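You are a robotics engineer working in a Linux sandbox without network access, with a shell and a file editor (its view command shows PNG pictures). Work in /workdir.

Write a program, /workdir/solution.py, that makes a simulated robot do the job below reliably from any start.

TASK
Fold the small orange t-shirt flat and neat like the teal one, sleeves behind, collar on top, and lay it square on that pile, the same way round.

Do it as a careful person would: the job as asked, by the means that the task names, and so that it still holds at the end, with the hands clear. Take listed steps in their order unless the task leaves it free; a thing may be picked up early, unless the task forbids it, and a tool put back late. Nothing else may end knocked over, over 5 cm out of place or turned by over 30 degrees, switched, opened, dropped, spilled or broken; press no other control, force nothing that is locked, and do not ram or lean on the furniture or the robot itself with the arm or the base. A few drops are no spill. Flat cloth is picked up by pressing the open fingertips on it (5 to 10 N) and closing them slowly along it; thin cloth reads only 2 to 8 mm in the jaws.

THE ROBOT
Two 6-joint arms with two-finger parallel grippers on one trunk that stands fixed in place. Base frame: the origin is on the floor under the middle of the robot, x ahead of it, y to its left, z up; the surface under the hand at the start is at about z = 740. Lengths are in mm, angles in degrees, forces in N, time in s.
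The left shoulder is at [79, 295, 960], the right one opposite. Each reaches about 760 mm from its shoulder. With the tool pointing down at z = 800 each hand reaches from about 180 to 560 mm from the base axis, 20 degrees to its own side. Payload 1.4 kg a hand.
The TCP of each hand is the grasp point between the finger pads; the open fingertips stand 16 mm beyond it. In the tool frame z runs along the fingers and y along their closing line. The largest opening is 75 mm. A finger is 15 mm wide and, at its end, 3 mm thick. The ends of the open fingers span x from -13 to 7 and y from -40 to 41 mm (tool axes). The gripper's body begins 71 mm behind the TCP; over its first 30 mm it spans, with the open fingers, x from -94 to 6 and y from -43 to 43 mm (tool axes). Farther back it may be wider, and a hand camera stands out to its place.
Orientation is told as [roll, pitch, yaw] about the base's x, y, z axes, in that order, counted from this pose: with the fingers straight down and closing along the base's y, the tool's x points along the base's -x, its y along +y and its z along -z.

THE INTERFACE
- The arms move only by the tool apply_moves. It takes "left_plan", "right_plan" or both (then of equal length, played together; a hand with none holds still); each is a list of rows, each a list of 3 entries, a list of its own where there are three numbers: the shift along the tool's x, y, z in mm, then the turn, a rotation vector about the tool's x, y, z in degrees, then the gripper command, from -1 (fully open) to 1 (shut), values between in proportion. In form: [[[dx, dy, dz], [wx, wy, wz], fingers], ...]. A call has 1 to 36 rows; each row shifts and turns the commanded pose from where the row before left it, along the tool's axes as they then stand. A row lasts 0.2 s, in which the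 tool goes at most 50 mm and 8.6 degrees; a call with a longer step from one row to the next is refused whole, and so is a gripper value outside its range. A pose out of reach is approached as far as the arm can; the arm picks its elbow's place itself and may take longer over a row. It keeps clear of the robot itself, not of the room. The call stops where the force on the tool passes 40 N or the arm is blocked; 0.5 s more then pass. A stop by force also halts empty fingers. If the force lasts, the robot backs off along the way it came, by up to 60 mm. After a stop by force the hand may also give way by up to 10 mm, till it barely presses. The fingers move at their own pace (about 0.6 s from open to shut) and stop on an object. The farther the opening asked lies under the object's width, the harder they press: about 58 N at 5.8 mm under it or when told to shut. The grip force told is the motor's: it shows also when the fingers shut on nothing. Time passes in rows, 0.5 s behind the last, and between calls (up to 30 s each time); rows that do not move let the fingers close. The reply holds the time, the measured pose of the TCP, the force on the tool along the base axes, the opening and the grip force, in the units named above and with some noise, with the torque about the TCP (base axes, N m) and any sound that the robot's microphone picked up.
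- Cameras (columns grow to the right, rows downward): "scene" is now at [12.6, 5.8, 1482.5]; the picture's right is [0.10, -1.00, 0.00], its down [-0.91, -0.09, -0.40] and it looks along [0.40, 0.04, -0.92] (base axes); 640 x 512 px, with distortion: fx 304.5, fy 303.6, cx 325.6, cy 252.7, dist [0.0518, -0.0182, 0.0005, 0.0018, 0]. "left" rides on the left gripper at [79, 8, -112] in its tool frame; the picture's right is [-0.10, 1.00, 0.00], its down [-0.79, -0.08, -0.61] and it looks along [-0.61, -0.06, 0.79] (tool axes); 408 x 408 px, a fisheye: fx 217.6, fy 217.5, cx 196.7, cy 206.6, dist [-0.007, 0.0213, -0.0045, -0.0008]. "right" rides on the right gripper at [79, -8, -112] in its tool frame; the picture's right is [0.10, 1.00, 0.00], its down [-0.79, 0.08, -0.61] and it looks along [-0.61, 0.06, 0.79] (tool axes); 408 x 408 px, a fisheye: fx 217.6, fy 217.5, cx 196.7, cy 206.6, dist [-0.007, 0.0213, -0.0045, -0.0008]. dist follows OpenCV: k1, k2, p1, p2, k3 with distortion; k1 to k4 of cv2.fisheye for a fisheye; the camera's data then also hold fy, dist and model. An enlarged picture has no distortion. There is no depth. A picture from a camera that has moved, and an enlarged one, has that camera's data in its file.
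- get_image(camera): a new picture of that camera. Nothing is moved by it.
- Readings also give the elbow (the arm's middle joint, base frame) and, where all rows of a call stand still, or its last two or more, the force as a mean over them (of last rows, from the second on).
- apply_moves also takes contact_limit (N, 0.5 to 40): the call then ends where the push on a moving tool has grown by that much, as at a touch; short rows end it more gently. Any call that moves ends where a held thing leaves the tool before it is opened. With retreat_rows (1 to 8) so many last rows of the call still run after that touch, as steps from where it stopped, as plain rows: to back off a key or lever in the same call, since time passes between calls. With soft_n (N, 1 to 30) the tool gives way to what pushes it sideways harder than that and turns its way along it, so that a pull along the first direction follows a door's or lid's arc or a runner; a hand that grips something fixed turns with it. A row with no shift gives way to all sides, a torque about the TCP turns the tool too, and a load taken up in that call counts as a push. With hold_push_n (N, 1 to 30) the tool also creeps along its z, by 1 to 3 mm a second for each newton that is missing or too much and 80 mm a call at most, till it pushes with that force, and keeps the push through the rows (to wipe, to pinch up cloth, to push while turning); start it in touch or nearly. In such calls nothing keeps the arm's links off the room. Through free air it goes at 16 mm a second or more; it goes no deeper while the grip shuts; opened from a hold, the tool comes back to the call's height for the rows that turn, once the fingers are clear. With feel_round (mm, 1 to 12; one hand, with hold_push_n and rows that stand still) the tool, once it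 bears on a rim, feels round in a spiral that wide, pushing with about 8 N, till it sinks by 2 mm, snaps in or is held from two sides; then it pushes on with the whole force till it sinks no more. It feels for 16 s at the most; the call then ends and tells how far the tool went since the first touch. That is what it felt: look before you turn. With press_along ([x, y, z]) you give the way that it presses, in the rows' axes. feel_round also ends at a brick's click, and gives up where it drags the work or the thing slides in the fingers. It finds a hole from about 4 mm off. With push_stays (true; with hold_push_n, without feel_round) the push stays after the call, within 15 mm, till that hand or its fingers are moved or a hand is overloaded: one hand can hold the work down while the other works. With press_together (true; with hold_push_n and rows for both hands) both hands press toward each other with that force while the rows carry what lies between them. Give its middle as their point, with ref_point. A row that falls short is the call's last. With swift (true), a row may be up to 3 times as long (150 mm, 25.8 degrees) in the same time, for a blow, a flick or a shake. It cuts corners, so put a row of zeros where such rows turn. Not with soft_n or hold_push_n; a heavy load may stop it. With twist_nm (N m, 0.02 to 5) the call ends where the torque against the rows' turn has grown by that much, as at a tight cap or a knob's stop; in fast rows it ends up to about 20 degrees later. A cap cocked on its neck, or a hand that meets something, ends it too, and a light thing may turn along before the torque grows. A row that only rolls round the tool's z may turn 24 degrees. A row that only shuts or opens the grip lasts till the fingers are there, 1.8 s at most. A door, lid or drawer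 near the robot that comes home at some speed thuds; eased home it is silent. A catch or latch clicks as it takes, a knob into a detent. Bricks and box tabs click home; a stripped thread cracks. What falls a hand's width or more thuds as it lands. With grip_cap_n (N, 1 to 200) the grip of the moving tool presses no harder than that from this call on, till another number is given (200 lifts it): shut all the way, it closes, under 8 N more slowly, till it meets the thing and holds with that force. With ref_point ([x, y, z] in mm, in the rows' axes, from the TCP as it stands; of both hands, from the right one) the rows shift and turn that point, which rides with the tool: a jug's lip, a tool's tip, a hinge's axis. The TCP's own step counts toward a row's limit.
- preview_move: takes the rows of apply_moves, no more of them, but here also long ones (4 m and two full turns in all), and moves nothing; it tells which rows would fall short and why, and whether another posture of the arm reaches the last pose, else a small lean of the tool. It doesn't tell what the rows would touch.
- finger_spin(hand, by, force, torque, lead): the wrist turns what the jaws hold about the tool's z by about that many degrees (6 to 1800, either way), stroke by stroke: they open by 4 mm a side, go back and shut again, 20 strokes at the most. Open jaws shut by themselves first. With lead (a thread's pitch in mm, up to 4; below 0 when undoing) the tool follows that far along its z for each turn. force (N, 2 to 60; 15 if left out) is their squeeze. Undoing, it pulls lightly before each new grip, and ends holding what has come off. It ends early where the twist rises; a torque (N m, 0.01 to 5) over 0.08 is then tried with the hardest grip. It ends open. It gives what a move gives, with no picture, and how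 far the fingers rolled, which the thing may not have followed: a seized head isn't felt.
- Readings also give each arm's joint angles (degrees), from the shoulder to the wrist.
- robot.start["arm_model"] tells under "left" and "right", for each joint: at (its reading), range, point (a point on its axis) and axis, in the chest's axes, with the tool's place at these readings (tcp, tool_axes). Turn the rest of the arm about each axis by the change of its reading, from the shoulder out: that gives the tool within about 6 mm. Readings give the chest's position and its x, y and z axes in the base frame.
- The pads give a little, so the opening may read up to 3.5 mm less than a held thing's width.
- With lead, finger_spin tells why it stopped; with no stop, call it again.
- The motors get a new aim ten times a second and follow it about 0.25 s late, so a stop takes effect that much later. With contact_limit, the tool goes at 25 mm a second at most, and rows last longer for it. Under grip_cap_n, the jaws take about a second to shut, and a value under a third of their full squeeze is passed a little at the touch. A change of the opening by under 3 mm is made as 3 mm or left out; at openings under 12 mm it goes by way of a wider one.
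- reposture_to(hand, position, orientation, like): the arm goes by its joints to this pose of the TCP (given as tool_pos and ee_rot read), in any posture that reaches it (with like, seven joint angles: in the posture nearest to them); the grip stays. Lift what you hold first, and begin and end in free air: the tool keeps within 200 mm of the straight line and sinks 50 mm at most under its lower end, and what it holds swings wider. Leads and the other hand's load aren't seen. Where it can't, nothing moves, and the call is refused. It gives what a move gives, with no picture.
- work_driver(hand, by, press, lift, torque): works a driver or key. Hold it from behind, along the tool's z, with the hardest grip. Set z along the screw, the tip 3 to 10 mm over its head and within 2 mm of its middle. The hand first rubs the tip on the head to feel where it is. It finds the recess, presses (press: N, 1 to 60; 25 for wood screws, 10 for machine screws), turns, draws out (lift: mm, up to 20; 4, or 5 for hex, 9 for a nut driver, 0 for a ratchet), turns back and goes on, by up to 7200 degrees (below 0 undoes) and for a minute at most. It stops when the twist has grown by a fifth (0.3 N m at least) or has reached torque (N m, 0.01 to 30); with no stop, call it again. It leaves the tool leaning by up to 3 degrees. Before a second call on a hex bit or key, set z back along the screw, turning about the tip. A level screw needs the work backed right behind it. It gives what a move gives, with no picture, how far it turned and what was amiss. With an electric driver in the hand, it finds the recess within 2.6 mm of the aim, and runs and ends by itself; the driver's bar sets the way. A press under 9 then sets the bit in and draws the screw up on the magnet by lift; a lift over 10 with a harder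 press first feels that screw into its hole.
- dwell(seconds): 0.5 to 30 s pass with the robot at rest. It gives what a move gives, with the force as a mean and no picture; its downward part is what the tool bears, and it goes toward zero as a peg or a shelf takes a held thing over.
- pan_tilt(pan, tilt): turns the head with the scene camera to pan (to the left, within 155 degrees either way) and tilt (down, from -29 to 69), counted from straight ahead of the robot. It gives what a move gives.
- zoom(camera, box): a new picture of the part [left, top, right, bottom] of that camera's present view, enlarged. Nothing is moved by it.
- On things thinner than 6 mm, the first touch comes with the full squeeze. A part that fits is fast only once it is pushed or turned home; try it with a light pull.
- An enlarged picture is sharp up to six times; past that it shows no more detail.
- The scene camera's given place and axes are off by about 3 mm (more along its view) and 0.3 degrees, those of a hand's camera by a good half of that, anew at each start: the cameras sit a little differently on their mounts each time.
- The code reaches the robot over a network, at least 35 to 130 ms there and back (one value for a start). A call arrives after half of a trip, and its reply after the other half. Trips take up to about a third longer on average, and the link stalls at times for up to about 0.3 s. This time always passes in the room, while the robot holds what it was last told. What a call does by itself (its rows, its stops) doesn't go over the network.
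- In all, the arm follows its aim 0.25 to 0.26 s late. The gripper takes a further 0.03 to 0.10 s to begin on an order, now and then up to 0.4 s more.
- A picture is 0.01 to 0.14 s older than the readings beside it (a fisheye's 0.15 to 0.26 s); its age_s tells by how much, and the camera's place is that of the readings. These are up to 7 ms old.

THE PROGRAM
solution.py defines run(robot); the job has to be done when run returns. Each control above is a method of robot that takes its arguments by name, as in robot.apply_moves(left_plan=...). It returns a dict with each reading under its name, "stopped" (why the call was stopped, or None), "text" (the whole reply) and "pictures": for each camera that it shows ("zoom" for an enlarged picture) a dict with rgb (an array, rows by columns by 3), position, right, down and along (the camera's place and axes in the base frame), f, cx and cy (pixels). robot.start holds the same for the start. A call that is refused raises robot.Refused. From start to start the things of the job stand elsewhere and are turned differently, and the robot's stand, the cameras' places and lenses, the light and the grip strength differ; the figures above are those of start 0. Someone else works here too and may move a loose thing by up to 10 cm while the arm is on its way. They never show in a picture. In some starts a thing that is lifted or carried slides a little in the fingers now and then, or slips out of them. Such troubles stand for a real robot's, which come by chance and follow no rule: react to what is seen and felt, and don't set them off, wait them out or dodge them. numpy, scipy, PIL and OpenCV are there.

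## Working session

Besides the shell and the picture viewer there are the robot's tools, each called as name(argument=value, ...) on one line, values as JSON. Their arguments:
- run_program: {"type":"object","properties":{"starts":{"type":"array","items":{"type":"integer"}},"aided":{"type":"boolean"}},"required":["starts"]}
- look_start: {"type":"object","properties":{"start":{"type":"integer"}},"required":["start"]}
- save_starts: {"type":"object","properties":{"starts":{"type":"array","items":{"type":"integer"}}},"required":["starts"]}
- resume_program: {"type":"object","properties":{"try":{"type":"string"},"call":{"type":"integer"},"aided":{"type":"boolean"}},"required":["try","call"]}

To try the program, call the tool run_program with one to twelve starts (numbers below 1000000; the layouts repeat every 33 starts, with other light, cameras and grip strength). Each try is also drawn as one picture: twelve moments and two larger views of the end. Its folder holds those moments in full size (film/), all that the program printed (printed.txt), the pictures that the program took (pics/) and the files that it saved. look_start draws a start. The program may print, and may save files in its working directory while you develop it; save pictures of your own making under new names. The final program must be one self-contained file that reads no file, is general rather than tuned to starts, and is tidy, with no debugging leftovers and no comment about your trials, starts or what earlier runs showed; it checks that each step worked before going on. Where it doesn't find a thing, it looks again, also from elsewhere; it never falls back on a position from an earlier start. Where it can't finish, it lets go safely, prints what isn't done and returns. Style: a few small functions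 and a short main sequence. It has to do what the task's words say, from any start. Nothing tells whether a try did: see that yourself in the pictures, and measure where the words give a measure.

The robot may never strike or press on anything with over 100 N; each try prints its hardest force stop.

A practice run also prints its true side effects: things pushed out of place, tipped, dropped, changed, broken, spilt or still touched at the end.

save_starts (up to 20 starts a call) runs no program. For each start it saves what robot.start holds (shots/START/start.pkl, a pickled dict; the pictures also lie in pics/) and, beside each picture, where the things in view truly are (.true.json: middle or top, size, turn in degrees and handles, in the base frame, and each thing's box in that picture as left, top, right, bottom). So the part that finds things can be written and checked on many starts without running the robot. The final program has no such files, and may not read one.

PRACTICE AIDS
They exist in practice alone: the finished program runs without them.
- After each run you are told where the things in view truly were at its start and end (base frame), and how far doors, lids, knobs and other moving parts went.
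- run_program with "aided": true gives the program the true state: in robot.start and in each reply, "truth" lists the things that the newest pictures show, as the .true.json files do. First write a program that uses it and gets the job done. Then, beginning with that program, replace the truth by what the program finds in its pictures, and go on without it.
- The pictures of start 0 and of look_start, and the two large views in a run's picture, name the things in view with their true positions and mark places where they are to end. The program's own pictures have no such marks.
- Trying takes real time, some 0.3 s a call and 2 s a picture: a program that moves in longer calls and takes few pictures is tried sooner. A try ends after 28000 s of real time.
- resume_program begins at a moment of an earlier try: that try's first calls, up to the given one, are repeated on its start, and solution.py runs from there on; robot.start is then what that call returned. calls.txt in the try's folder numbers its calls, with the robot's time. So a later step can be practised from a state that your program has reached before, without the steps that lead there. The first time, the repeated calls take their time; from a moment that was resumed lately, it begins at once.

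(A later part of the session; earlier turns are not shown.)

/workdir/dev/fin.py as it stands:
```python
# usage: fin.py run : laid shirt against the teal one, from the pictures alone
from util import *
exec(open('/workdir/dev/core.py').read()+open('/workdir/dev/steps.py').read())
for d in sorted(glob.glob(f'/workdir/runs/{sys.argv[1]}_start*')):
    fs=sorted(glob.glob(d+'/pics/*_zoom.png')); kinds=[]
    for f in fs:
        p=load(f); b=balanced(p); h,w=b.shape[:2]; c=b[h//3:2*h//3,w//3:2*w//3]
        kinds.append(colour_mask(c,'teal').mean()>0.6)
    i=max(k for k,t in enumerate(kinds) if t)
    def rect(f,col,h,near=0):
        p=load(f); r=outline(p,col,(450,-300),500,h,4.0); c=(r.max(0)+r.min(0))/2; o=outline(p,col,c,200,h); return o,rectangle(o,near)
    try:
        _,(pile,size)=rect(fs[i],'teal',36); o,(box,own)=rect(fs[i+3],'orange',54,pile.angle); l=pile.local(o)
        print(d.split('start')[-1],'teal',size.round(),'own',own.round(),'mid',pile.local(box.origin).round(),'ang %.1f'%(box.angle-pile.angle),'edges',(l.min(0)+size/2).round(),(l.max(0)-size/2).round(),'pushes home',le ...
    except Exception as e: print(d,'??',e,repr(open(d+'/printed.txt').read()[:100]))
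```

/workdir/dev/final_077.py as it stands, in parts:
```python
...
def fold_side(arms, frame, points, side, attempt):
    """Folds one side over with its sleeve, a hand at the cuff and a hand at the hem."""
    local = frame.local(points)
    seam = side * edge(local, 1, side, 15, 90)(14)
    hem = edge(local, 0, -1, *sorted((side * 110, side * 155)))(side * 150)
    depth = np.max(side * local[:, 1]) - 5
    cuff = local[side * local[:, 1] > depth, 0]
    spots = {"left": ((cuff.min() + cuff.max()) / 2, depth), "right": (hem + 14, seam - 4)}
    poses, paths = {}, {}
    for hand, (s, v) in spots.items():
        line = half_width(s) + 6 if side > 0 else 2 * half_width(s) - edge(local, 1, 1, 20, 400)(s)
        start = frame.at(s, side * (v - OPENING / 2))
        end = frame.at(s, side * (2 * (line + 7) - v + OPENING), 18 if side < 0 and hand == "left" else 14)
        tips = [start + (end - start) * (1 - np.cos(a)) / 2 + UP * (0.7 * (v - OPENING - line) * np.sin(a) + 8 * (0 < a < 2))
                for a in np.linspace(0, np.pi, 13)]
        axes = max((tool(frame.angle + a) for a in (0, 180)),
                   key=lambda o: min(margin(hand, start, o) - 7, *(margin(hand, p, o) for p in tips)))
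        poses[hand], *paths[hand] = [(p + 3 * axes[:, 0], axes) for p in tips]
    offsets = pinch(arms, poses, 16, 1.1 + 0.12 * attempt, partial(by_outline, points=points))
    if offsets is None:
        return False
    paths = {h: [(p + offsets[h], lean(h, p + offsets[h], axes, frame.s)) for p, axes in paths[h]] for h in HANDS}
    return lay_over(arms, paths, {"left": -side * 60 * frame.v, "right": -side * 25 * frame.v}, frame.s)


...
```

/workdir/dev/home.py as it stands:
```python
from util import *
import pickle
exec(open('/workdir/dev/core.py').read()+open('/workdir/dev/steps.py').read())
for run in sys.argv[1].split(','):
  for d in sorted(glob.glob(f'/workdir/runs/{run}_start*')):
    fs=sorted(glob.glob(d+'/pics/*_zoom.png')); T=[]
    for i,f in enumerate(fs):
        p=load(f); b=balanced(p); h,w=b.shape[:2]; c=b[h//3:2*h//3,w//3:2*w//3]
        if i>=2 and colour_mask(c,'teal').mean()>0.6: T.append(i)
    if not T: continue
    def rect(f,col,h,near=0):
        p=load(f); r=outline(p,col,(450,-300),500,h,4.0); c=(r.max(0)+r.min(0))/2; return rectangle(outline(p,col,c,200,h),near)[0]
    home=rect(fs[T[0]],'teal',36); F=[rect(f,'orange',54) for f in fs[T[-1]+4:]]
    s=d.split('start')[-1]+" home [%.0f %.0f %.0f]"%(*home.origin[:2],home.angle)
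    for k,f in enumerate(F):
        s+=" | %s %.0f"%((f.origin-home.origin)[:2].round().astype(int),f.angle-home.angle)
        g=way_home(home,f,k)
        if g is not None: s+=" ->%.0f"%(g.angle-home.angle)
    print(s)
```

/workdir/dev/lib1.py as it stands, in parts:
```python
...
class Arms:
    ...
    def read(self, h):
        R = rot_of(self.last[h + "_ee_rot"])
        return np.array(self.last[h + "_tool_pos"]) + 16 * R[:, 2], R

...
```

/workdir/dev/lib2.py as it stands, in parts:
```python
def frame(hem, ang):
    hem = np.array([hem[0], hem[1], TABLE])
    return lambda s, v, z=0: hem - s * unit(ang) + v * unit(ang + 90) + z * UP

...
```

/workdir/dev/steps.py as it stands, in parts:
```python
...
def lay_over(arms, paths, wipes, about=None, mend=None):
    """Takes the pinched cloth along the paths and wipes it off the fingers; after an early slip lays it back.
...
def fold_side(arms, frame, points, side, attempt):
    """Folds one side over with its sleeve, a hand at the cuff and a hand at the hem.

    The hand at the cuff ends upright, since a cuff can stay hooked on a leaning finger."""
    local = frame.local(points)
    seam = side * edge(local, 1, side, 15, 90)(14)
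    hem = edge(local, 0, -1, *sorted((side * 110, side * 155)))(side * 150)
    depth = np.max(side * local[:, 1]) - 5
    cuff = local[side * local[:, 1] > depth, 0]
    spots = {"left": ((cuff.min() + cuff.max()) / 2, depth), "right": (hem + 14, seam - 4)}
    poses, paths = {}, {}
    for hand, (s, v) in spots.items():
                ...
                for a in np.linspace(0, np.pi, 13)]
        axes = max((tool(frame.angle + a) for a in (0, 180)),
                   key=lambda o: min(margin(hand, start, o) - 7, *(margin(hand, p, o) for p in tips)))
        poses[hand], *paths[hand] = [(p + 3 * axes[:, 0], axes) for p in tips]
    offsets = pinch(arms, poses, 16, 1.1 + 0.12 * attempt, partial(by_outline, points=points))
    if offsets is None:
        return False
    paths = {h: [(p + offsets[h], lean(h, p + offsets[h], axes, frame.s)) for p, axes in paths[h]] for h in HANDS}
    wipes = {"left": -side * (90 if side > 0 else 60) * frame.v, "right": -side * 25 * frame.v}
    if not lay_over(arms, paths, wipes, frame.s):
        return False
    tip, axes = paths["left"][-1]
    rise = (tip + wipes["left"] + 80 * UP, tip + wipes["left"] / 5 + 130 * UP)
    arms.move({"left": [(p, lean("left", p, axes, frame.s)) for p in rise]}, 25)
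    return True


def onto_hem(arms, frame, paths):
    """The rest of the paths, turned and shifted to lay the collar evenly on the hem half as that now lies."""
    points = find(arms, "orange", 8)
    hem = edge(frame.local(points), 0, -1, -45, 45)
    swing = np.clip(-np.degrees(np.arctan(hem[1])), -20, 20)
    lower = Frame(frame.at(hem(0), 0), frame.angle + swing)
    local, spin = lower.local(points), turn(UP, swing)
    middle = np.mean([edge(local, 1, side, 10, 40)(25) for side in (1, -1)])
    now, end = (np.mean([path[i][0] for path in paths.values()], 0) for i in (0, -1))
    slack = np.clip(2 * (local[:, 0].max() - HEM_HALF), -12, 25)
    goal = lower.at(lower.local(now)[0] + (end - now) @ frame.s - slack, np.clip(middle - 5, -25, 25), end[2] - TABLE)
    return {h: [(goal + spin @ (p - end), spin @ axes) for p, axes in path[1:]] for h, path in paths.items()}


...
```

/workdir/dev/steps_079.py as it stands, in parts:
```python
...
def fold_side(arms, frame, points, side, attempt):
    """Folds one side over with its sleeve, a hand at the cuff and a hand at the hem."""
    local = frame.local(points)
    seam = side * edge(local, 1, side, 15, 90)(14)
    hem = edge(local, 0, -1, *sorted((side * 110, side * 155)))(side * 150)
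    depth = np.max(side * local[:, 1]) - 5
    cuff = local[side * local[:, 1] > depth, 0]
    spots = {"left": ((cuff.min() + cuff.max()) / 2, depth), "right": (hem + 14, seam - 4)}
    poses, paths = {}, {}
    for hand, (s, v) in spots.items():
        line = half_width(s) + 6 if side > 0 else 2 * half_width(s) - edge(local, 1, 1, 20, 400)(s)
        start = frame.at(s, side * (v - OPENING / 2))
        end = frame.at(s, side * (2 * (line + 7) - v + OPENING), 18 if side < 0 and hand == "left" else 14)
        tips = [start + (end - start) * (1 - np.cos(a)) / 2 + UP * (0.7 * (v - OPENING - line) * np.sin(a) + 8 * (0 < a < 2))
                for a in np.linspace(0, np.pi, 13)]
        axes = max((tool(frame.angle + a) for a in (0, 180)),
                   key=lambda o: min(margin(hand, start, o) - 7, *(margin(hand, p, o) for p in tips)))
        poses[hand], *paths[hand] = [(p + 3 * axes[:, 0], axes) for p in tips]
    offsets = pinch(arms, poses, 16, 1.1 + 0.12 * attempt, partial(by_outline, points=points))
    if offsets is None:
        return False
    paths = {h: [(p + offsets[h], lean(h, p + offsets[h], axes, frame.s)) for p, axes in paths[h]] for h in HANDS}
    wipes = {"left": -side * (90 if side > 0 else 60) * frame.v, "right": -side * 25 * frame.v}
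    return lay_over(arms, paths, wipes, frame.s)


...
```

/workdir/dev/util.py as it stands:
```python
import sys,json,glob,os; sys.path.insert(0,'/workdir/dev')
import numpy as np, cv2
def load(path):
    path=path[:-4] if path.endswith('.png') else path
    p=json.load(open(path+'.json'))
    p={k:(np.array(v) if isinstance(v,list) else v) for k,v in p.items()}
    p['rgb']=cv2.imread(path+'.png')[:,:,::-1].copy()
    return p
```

```bash
cd /workdir/dev; cat pushes2.py | head -50; (time python3 home.py 080,084) 2>&1 | tail -30
```

```text
from util import *
import pickle,os
src=open('/workdir/dev/core.py').read()
old={}; exec(src+open('/workdir/dev/steps_079.py').read(),old)
exec(src+open('/workdir/dev/steps.py').read())
cache=pickle.load(open('pc.pkl','rb')) if os.path.exists('pc.pkl') else {}
for run in sys.argv[1].split(','):
  for d in sorted(glob.glob(f'/workdir/runs/{run}_start*')):
    if d not in cache:
        fs=sorted(glob.glob(d+'/pics/*_zoom.png')); frames=[]; last=None
        for i,f in enumerate(fs):
            p=load(f); b=balanced(p); h,w=b.shape[:2]; c=b[h//3:2*h//3,w//3:2*w//3]
            if i<2 or colour_mask(c,'teal').mean()<0.6: continue
            r=outline(p,'teal',(450,-300),500,36,4.0); c=(r.max(0)+r.min(0))/2; o=outline(p,'teal',c,200,36)
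            fr,size=rectangle(o,0); frames.append((fr.origin[:2],fr.angle)); last=i
        if last is None: cache[d]=None; continue
        r=outline(load(fs[last+1]),'orange',(350,0),300,14,1.0)
        sc=sorted(glob.glob(d+'/pics/*_scene.png')); num=lambda f:int(os.path.basename(f)[:3])
        z=fs[last+3]; scene=load([f for f in sc if num(f)<num(z)][-1]); pile=Frame(*frames[-1])
        pts=outline(load(z),'orange',pile.origin,220,54); under=outline(scene,'teal',pile.origin,250,36,step=2.0)
        cache[d]=(frames,r,pts,under,size)
    if cache[d] is None: continue
    frames,r,pts,under,size=cache[d]; out=[]
    for k,f in enumerate(frames[1:]):
        fr=Frame(*f); a,b=old['workplace'](fr,k),workplace(r,fr,k)
        t=lambda g:"ok" if g is None else "(%.0f %.0f %.0f)"%(*g.origin[:2],g.angle)
        out.append("[%.0f %.0f %.0f sp%.0f] %s"%(*fr.origin[:2],fr.angle,spare(r,fr),t(a))+("" if t(a)==t(b) else " NEW"+t(b)))
    pile=Frame(*frames[-1]); l=pile.local(pts if under is None else np.vstack([pts,under]))
    print(d.split('start')[-1]," ".join(out),"| ymin %.0f"%r[:,1].min(), "| under",under is not None,"off %.0f"%np.abs([l.min(0)+size/2,l.max(0)-size/2]).max())
pickle.dump(cache,open('pc.pkl','wb'))
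1024 home [357 -399 7] | [ 19 112] -7 ->-1 | [16  6] 2
1026 home [376 -432 25] | [-17 193] -31 ->-6 | [1 0] 0
1027 home [388 -373 1] | [-1 87] -1 ->-0 | [-5 -6] 4
1028 home [416 -563 19] | [-25 265] -27 ->-12 | [-19 -13] -14
1029 home [435 -285 -28] | [22 53] 14 ->3 | [0 0] 3
1030 home [408 -405 10] | [-16 102] -1 ->-0 | [-7 -1] 5
1031 home [409 -391 18] | [-29  83] -10 ->-2 | [-10  -5] 2
1032 home [364 -293 -6] | [12 51] -7 ->-1 | [  2 -10] 8
1033 home [465 -477 12] | [-40 179] 1 ->0 | [-1 -3] 5
1034 home [337 -451 18] | [ 45 233] -32 ->-6 | [-31  26] -14 ->-4 | [-31  26] -14 ->-4 | [-31  26] -14 ->-4 | [-31  26] -14 ->-4 | [-31  26] -14 ->-4 | [-31  26] -14 ->-4
1035 home [433 -478 28] | [-37 168] -30 ->-10 | [-18  -2] -12
1025 home [423 -471 31] | [-30 158] -36 ->-13 | [-24  -8] -16 ->-13 | [-25  -1] -14
1034 home [337 -451 18] | [ 55 191] -40 ->-8 | [ 4 16] -10
1036 home [306 -455 4] | [ 96 202] -13 ->-3 | [31 -8] 2 ->0 | [18 23] 0 ->0 | [14 -8] -2
1037 home [437 -491 -23] | [ 41 216] 35 ->7 | [20 -8] 8
1038 home [547 -342 11] | [-13 143] -7 ->-1 | [-7  0] -4
1039 home [428 -288 11] | [-4  4] 2
1040 home [367 -515 -12] | [ 28 217] 11 ->2 | [4 4] 6
1042 home [354 -374 25] | [ 26 129] -30 ->-6 | [24  6] -3
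1050 home [334 -470 22] | [ 59 211] -37 ->-10 | [33  8] -7 ->-10 | [13 40] -10 ->-10 | [15 -4] -10
1058 home [424 -467 31] | [-41 161] -34 ->-13 | [-24  -5] -15
1059 home [381 -418 25] | [-22 121] -17 ->-3 | [5 9] 4
1067 home [333 -451 19] | [ 31 180] -36 ->-7 | [-3  5] -10

real	0m15.664s
user	0m14.942s
sys	0m0.958s
```

```bash
cd /workdir/dev; (time python3 pushes2.py 080,084) 2>&1 | tail -50
```

```text
1024 [357 -399 7 sp-36] (390 -290 -4) [371 -287 -2 sp6] ok | ymin -74 | under False off 10
1026 [376 -432 25 sp-95] (390 -300 0) [356 -303 0 sp-9] (380 -250 -12) NEW(380 -240 -4) [361 -242 -8 sp-4] ok | ymin -99 | under False off 4
1027 [388 -373 1 sp-33] (390 -300 0) [388 -291 -1 sp23] ok | ymin -81 | under False off 6
1028 [416 -563 19 sp-173] (390 -280 -8) [385 -301 -8 sp8] ok | ymin -81 | under False off 9
1029 [435 -285 -28 sp-51] (450 -230 -4) NEW(450 -220 -8) [453 -235 -10 sp6] ok | ymin -68 | under False off 11
1030 [408 -405 10 sp-53] (390 -310 8) [391 -303 7 sp26] ok | ymin -99 | under False off 6
1031 [409 -391 18 sp-48] (390 -310 8) [386 -307 7 sp21] ok | ymin -88 | under False off 8
1032 [364 -293 -6 sp-1] (390 -240 -8) [374 -240 -13 sp9] ok | ymin -84 | under False off 4
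1033 [465 -478 12 sp-140] (430 -300 12) [422 -301 9 sp19] ok | ymin -87 | under False off 9
1034 [337 -451 18 sp-100] (390 -250 -16) NEW(380 -290 -12) [354 -239 -23 sp-38] (380 -270 -16) NEW(380 -290 -8) [350 -261 -18 sp-20] (380 -230 -8) NEW(380 -290 -12) [380 -223 -12 sp-36] ok NEW(390 -280 0) | ymin -139 | under True off 73
1035 [433 -478 28 sp-100] (390 -310 4) [391 -315 -0 sp9] ok | ymin -86 | under False off 13
1025 [423 -471 31 sp-109] (390 -310 4) [387 -318 -3 sp4] ok | ymin -76 | under False off 12
1034 [337 -451 18 sp-100] (390 -250 -16) NEW(390 -260 -12) [386 -267 -21 sp8] ok | ymin -96 | under False off 19
1036 [306 -455 4 sp-77] (390 -250 -16) NEW(390 -260 -16) [397 -253 -9 sp32] ok | ymin -81 | under False off 9
1037 [437 -491 -23 sp-207] (450 -280 16) [476 -281 11 sp2] ok | ymin -95 | under False off 8
1038 [547 -342 11 sp-93] (510 -250 20) NEW(520 -230 20) [527 -206 7 sp4] (520 -250 20) NEWok | ymin -79 | under False off 11
1039 [428 -288 11 sp29] ok | ymin -83 | under False off 24
1040 [367 -515 -12 sp-170] (390 -300 0) [395 -301 -3 sp12] ok | ymin -111 | under False off 7
1042 [354 -374 25 sp-81] (380 -230 -8) [376 -247 -7 sp11] ok | ymin -81 | under False off 10
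1050 [334 -470 22 sp-115] (390 -250 -16) NEW(390 -260 -16) [387 -259 -14 sp22] ok | ymin -85 | under False off 7
1058 [424 -467 31 sp-108] (390 -310 4) [389 -315 -2 sp7] ok | ymin -74 | under False off 16
1059 [381 -418 25 sp-89] (390 -300 0) [361 -300 5 sp-4] (380 -240 -4) | ymin -97 | under False off 8
1067 [333 -451 19 sp-104] (390 -250 -16) NEW(380 -270 -12) [352 -262 -22 sp-13] (380 -240 -16) NEW(380 -280 -16) [372 -240 -22 sp-24] ok NEW(380 -280 -12) [359 -275 -15 sp-6] ok | ymin -114 | under False off 15

real	0m7.377s
user	0m7.449s
sys	0m0.036s
```

```bash
cd /workdir; cp dev/steps.py dev/steps_084.py; python3 - <<'E'
p='dev/steps.py'; s=open(p).read()
a='''    """Folds one side over with its sleeve, a hand at the cuff and a hand at the hem.

    The hand at the cuff ends upright, since a cuff can stay hooked on a leaning finger."""'''
assert a in s
s=s.replace(a,'    """Folds one side over with its sleeve, a hand at the cuff and a hand at the hem."""')
i=s.index('    wipes = {"left": -side * (90 if'); j=s.index('\n\n\ndef onto_hem')
s=s[:i]+'    return lay_over(arms, paths, {"left": -side * 60 * frame.v, "right": -side * 25 * frame.v}, frame.s)'+s[j:]
open(p,'w').write(s)
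E
cat dev/core.py dev/steps.py > solution.py; cp solution.py dev/final_085.py; diff dev/final_084.py solution.py; python3 dev/mock.py
```

```text
546,548c546
<     """Folds one side over with its sleeve, a hand at the cuff and a hand at the hem.
< 
<     The hand at the cuff ends upright, since a cuff can stay hooked on a leaning finger."""
---
>     """Folds one side over with its sleeve, a hand at the cuff and a hand at the hem."""
569,575c567
<     wipes = {"left": -side * (90 if side > 0 else 60) * frame.v, "right": -side * 25 * frame.v}
<     if not lay_over(arms, paths, wipes, frame.s):
<         return False
<     tip, axes = paths["left"][-1]
<     rise = (tip + wipes["left"] + 80 * UP, tip + wipes["left"] / 5 + 130 * UP)
<     arms.move({"left": [(p, lean("left", p, axes, frame.s)) for p in rise]}, 25)
<     return True
---
>     return lay_over(arms, paths, {"left": -side * 60 * frame.v, "right": -side * 25 * frame.v}, frame.s)
122 {'orange': 0, 'teal': 0}
```

run_program(starts=[1100,1101,1102,1103,1104,1105,1106,1107,1108,1109,1110,1111])

```text
start 1100: the program ran to its end; ended at 286 s after 212 calls; force stops 0; side effects: none; picture: runs/085_start1100/film.png
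truly, at the start (base frame, mm): small orange t-shirt middle [427.0, -14.0, 742.0], its own corners (two of the hem, then the upper outer ends) [[623.0, 193.0, 742.0], [686.0, -134.0, 742.0], [362.0, -284.0, 743.0], [267.0, 212.0, 743.0]], the middle of its top edge [228.0, -53.0, 742.0], 100% lying open; folded teal t-shirt middle [333.0, -455.0, 771.0], turned 109.0 degrees; folded yellow t-shirt middle [320.0, -454.0, 750.0], turned 107.0 degrees
truly, at the end (base frame, mm): small orange t-shirt middle [333.0, -440.0, 795.0], its own corners (two of the hem, then the upper outer ends) [[236.0, -483.0, 795.0], [232.0, -427.0, 791.0], [297.0, -435.0, 795.0], [376.0, -450.0, 788.0]], the middle of its top edge [227.0, -464.0, 789.0], 26% lying open; folded teal t-shirt middle [331.0, -448.0, 771.0], turned 99.0 degrees; folded yellow t-shirt middle [310.0, -455.0, 750.0], turned 99.0 degrees

start 1101: the program ran to its end; ended at 298 s after 223 calls; force stops 0; side effects: none; picture: runs/085_start1101/film.png
truly, at the start (base frame, mm): small orange t-shirt middle [500.0, -60.0, 742.0], its own corners (two of the hem, then the upper outer ends) [[721.0, 121.0, 742.0], [741.0, -212.0, 742.0], [401.0, -318.0, 743.0], [370.0, 185.0, 743.0]], the middle of its top edge [297.0, -72.0, 742.0], 100% lying open; folded teal t-shirt middle [430.0, -481.0, 771.0], turned 119.0 degrees; folded yellow t-shirt middle [418.0, -475.0, 750.0], turned 116.0 degrees
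truly, at the end (base frame, mm): small orange t-shirt middle [418.0, -482.0, 795.0], its own corners (two of the hem, then the upper outer ends) [[333.0, -528.0, 797.0], [316.0, -495.0, 795.0], [407.0, -505.0, 806.0], [450.0, -510.0, 790.0]], the middle of its top edge [311.0, -503.0, 796.0], 27% lying open; folded teal t-shirt middle [414.0, -488.0, 771.0], turned 107.0 degrees; folded yellow t-shirt middle [400.0, -489.0, 750.0], turned 107.0 degrees

start 1102: the program ran to its end; ended at 263 s after 207 calls; force stops 0; side effects: none; picture: runs/085_start1102/film.png
truly, at the start (base frame, mm): small orange t-shirt middle [447.0, 23.0, 742.0], its own corners (two of the hem, then the upper outer ends) [[723.0, 98.0, 742.0], [606.0, -214.0, 742.0], [251.0, -173.0, 743.0], [428.0, 300.0, 743.0]], the middle of its top edge [257.0, 94.0, 742.0], 100% lying open; folded teal t-shirt middle [311.0, -457.0, 771.0], turned 95.0 degrees; folded yellow t-shirt middle [297.0, -453.0, 750.0], turned 92.0 degrees
truly, at the end (base frame, mm): small orange t-shirt middle [342.0, -453.0, 795.0], its own corners (two of the hem, then the upper outer ends) [[247.0, -471.0, 799.0], [234.0, -443.0, 793.0], [321.0, -514.0, 803.0], [369.0, -430.0, 799.0]], the middle of its top edge [235.0, -445.0, 796.0], 25% lying open; folded teal t-shirt middle [337.0, -449.0, 771.0], turned 96.0 degrees; folded yellow t-shirt middle [315.0, -450.0, 750.0], turned 93.0 degrees

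start 1103: the program ran to its end; ended at 250 s after 196 calls; force stops 0; side effects: none; picture: runs/085_start1103/film.png
truly, at the start (base frame, mm): small orange t-shirt middle [447.0, -19.0, 742.0], its own corners (two of the hem, then the upper outer ends) [[712.0, 86.0, 742.0], [631.0, -237.0, 742.0], [274.0, -235.0, 743.0], [398.0, 254.0, 743.0]], the middle of its top edge [250.0, 31.0, 742.0], 100% lying open; folded teal t-shirt middle [444.0, -491.0, 771.0], turned 67.0 degrees; folded yellow t-shirt middle [439.0, -484.0, 750.0], turned 65.0 degrees
truly, at the end (base frame, mm): small orange t-shirt middle [467.0, -501.0, 795.0], its own corners (two of the hem, then the upper outer ends) [[361.0, -491.0, 792.0], [376.0, -459.0, 797.0], [439.0, -533.0, 797.0], [496.0, -513.0, 786.0]], the middle of its top edge [359.0, -475.0, 794.0], 26% lying open; folded teal t-shirt middle [469.0, -501.0, 771.0], turned 76.0 degrees; folded yellow t-shirt middle [456.0, -492.0, 750.0], turned 75.0 degrees

start 1104: the program ran to its end; ended at 252 s after 194 calls; force stops 0; side effects: none; picture: runs/085_start1104/film.png
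truly, at the start (base frame, mm): small orange t-shirt middle [520.0, 131.0, 742.0], its own corners (two of the hem, then the upper outer ends) [[713.0, 340.0, 742.0], [781.0, 14.0, 742.0], [459.0, -140.0, 743.0], [357.0, 354.0, 743.0]], the middle of its top edge [321.0, 89.0, 742.0], 100% lying open; folded teal t-shirt middle [552.0, -340.0, 771.0], turned 101.0 degrees; folded yellow t-shirt middle [538.0, -341.0, 750.0], turned 99.0 degrees
truly, at the end (base frame, mm): small orange t-shirt middle [564.0, -346.0, 796.0], its own corners (two of the hem, then the upper outer ends) [[472.0, -379.0, 796.0], [462.0, -351.0, 795.0], [545.0, -411.0, 809.0], [600.0, -342.0, 786.0]], the middle of its top edge [452.0, -348.0, 793.0], 25% lying open

start 1105: the program ran to its end; ended at 230 s after 182 calls; force stops 0; side effects: none; picture: runs/085_start1105/film.png
truly, at the start (base frame, mm): small orange t-shirt middle [443.0, 90.0, 742.0], its own corners (two of the hem, then the upper outer ends) [[679.0, 249.0, 742.0], [669.0, -83.0, 742.0], [321.0, -159.0, 743.0], [336.0, 346.0, 743.0]], the middle of its top edge [240.0, 96.0, 742.0], 100% lying open; folded teal t-shirt middle [436.0, -288.0, 771.0], turned 101.0 degrees; folded yellow t-shirt middle [422.0, -289.0, 750.0], turned 98.0 degrees
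truly, at the end (base frame, mm): small orange t-shirt middle [437.0, -286.0, 795.0], its own corners (two of the hem, then the upper outer ends) [[353.0, -312.0, 791.0], [338.0, -289.0, 790.0], [437.0, -295.0, 801.0], [411.0, -269.0, 791.0]], the middle of its top edge [330.0, -292.0, 783.0], 26% lying open

start 1106: the program ran to its end; ended at 271 s after 202 calls; force stops 0; side effects: none; picture: runs/085_start1106/film.png
truly, at the start (base frame, mm): small orange t-shirt middle [404.0, -49.0, 742.0], its own corners (two of the hem, then the upper outer ends) [[613.0, 145.0, 742.0], [654.0, -186.0, 742.0], [321.0, -313.0, 743.0], [259.0, 187.0, 743.0]], the middle of its top edge [203.0, -74.0, 742.0], 100% lying open; folded teal t-shirt middle [371.0, -511.0, 771.0], turned 79.0 degrees; folded yellow t-shirt middle [363.0, -497.0, 750.0], turned 76.0 degrees
truly, at the end (base frame, mm): small orange t-shirt middle [383.0, -503.0, 796.0], its own corners (two of the hem, then the upper outer ends) [[276.0, -516.0, 796.0], [278.0, -474.0, 794.0], [380.0, -518.0, 808.0], [393.0, -534.0, 792.0]], the middle of its top edge [279.0, -496.0, 795.0], 26% lying open; folded teal t-shirt middle [380.0, -505.0, 771.0], turned 84.0 degrees; folded yellow t-shirt middle [369.0, -496.0, 750.0], turned 82.0 degrees

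start 1107: the program ran to its end; ended at 278 s after 206 calls; force stops 0; side effects: none; picture: runs/085_start1107/film.png
truly, at the start (base frame, mm): small orange t-shirt middle [445.0, 132.0, 742.0], its own corners (two of the hem, then the upper outer ends) [[654.0, 326.0, 742.0], [695.0, -5.0, 742.0], [362.0, -133.0, 743.0], [300.0, 368.0, 743.0]], the middle of its top edge [244.0, 107.0, 742.0], 100% lying open; folded teal t-shirt middle [355.0, -295.0, 771.0], turned 78.0 degrees; folded yellow t-shirt middle [347.0, -282.0, 750.0], turned 76.0 degrees
truly, at the end (base frame, mm): small orange t-shirt middle [361.0, -298.0, 794.0], its own corners (two of the hem, then the upper outer ends) [[260.0, -296.0, 792.0], [257.0, -267.0, 792.0], [330.0, -336.0, 807.0], [386.0, -351.0, 791.0]], the middle of its top edge [258.0, -273.0, 794.0], 26% lying open; folded teal t-shirt middle [362.0, -297.0, 771.0], turned 80.0 degrees

start 1108: the program ran to its end; ended at 265 s after 199 calls; force stops 0; side effects: none; picture: runs/085_start1108/film.png
truly, at the start (base frame, mm): small orange t-shirt middle [440.0, 53.0, 742.0], its own corners (two of the hem, then the upper outer ends) [[666.0, 226.0, 742.0], [677.0, -107.0, 742.0], [333.0, -203.0, 743.0], [317.0, 301.0, 743.0]], the middle of its top edge [237.0, 46.0, 742.0], 100% lying open; folded teal t-shirt middle [355.0, -374.0, 771.0], turned 115.0 degrees; folded yellow t-shirt middle [343.0, -369.0, 750.0], turned 113.0 degrees
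truly, at the end (base frame, mm): small orange t-shirt middle [377.0, -359.0, 795.0], its own corners (two of the hem, then the upper outer ends) [[284.0, -407.0, 793.0], [273.0, -368.0, 791.0], [390.0, -347.0, 796.0], [401.0, -353.0, 793.0]], the middle of its top edge [274.0, -407.0, 791.0], 27% lying open; folded teal t-shirt middle [376.0, -366.0, 771.0], turned 109.0 degrees; folded yellow t-shirt middle [357.0, -372.0, 750.0], turned 106.0 degrees

start 1109: the program ran to its end; ended at 258 s after 194 calls; force stops 0; side effects: none; picture: runs/085_start1109/film.png
truly, at the start (base frame, mm): small orange t-shirt middle [489.0, 126.0, 742.0], its own corners (two of the hem, then the upper outer ends) [[758.0, 222.0, 742.0], [666.0, -98.0, 742.0], [309.0, -85.0, 743.0], [448.0, 400.0, 743.0]], the middle of its top edge [294.0, 181.0, 742.0], 100% lying open; folded teal t-shirt middle [469.0, -318.0, 771.0], turned 91.0 degrees; folded yellow t-shirt middle [459.0, -310.0, 750.0], turned 88.0 degrees
truly, at the end (base frame, mm): small orange t-shirt middle [480.0, -316.0, 795.0], its own corners (two of the hem, then the upper outer ends) [[384.0, -340.0, 791.0], [380.0, -300.0, 796.0], [457.0, -378.0, 809.0], [519.0, -330.0, 788.0]], the middle of its top edge [372.0, -322.0, 790.0], 26% lying open

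start 1110: the program ran to its end; ended at 259 s after 197 calls; force stops 0; side effects: none; picture: runs/085_start1110/film.png
truly, at the start (base frame, mm): small orange t-shirt middle [403.0, 85.0, 742.0], its own corners (two of the hem, then the upper outer ends) [[595.0, 296.0, 742.0], [664.0, -30.0, 742.0], [344.0, -186.0, 743.0], [238.0, 307.0, 743.0]], the middle of its top edge [205.0, 42.0, 742.0], 100% lying open; folded teal t-shirt middle [444.0, -333.0, 771.0], turned 122.0 degrees; folded yellow t-shirt middle [432.0, -328.0, 750.0], turned 119.0 degrees
truly, at the end (base frame, mm): small orange t-shirt middle [452.0, -336.0, 795.0], its own corners (two of the hem, then the upper outer ends) [[367.0, -396.0, 794.0], [354.0, -380.0, 792.0], [452.0, -401.0, 802.0], [504.0, -321.0, 795.0]], the middle of its top edge [347.0, -375.0, 795.0], 25% lying open

start 1111: the program ran to its end; ended at 243 s after 197 calls; force stops 0; side effects: none; picture: runs/085_start1111/film.png
truly, at the start (base frame, mm): small orange t-shirt middle [416.0, 75.0, 742.0], its own corners (two of the hem, then the upper outer ends) [[620.0, 274.0, 742.0], [670.0, -55.0, 742.0], [341.0, -192.0, 743.0], [264.0, 307.0, 743.0]], the middle of its top edge [216.0, 44.0, 742.0], 100% lying open; folded teal t-shirt middle [359.0, -361.0, 771.0], turned 72.0 degrees; folded yellow t-shirt middle [353.0, -352.0, 750.0], turned 70.0 degrees
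truly, at the end (base frame, mm): small orange t-shirt middle [368.0, -366.0, 795.0], its own corners (two of the hem, then the upper outer ends) [[270.0, -367.0, 795.0], [264.0, -335.0, 791.0], [349.0, -375.0, 800.0], [390.0, -376.0, 792.0]], the middle of its top edge [262.0, -331.0, 794.0], 27% lying open; folded teal t-shirt middle [368.0, -368.0, 771.0], turned 78.0 degrees; folded yellow t-shirt middle [358.0, -359.0, 750.0], turned 77.0 degrees
```

```bash
cd /workdir/dev; python3 fin.py 085; python3 end.py o1 085 1100,1101,1102,1103,1104,1105,1106,1107,1108,1109,1110,1111 400; cat end.py; cmp ../solution.py final_085.py && echo same
```

```text
1100 teal [219. 181.] own [223. 194.] mid [9. 8.] ang -1.6 edges [8. 3.] [12. 17.] pushes home 1 ''
1101 teal [220. 186.] own [223. 196.] mid [3. 6.] ang -0.6 edges [1. 1.] [ 4. 12.] pushes home 1 ''
1102 teal [218. 182.] own [225. 182.] mid [3. 4.] ang -2.0 edges [-2.  4.] [4. 5.] pushes home 1 ''
1103 teal [219. 187.] own [226. 185.] mid [7. 3.] ang -0.4 edges [5. 5.] [11.  4.] pushes home 1 ''
1104 teal [222. 188.] own [235. 186.] mid [7. 2.] ang 1.5 edges [2. 4.] [12.  1.] pushes home 1 ''
1105 teal [220. 186.] own [230. 206.] mid [-4. -1.] ang -3.0 edges [-8. -9.] [-0. 11.] pushes home 0 ''
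1106 teal [219. 185.] own [219. 198.] mid [2. 1.] ang 2.4 edges [-1. -9.] [3. 7.] pushes home 1 ''
1107 teal [218. 181.] own [220. 194.] mid [-5.  1.] ang 1.5 edges [-7. -8.] [-3.  5.] pushes home 1 ''
1108 teal [219. 183.] own [230. 200.] mid [3. 5.] ang -0.3 edges [-3. -3.] [ 8. 14.] pushes home 1 ''
1109 teal [219. 186.] own [231. 202.] mid [1. 2.] ang 5.6 edges [-4. -6.] [3. 6.] pushes home 1 ''
1110 teal [221. 188.] own [231. 196.] mid [8. 1.] ang -0.3 edges [ 3. -3.] [13.  4.] pushes home 1 ''
1111 teal [221. 183.] own [231. 204.] mid [-5.  4.] ang 3.5 edges [-8. -6.] [-0. 12.] pushes home 1 ''
# usage: laid.py out run starts : packet before the carry, during the crossing, and as laid
from util import *
from core import *
import re
out,run=sys.argv[1],sys.argv[2]
size=int(sys.argv[4]) if len(sys.argv)>4 else 310
def view(f,h,tag):
    p=load(f)
    d=p['along']; d=d+p['right']*(p['rgb'].shape[1]/2-p['cx'])/p['f']+p['down']*(p['rgb'].shape[0]/2-p['cy'])/p['f']; c=p['position']+d*(740+h-p['position'][2])/d[2]
    o=outline(p,'orange',c,330,h,2.0)
    if o is None: return np.zeros((size,size,3),np.uint8)
    (cx,cy),_,a=cv2.minAreaRect(o.astype(np.float32)); a=(a+45)%90-45
    F=Frame((cx,cy),a); half=155
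    g=np.linspace(half,-half,size); s,v=np.meshgrid(g,g,indexing='ij')
    P=F.origin+s[...,None]*F.s+v[...,None]*F.v+h*UP
    uv=project(p,P).astype(np.float32)
    im=cv2.remap(p['rgb'],uv[...,0],uv[...,1],cv2.INTER_LINEAR)[...,::-1].copy()
    k=size/2/half
    cv2.rectangle(im,(int(size/2-94.5*k),int(size/2-114.5*k)),(int(size/2+94.5*k),int(size/2+114.5*k)),(255,0,0),1)
    cv2.putText(im,tag,(3,14),0,0.45,(0,0,0),1,cv2.LINE_AA)
    return im
tiles=[]
for s in sys.argv[3].split(','):
    fs=sorted(glob.glob(f'/workdir/runs/{run}_start{s}/pics/*_zoom.png'))
    info=[]
    for f in fs[:0]:
        p=load(f)
        o=outline(p,'orange',(430,-200),520,14,4.0)
        info.append(None if o is None else (o.mean(0),np.ptp(o,axis=0),cv2.contourArea(o.astype(np.float32))))
    pk=[i for i,x in enumerate(info) if x and x[1].max()<290 and abs(x[0][1])<70 and x[2]>30000]
    ld=[i for i,x in enumerate(info) if x and x[1].max()<360 and x[0][1]<-200 and x[2]>38000 and x[0][0]>330 and pk and i>pk[-1]]
    col=[view(fs[-1],60,s+' end')]
    tiles.append(np.vstack([c if c is not None else np.zeros((size,size,3),np.uint8) for c in col]))
cv2.imwrite(f'/workdir/dev/{out}.png',np.vstack([np.hstack((tiles+[tiles[0]*0]*4)[i:i+4]) for i in range(0,len(tiles),4)]))
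same
```

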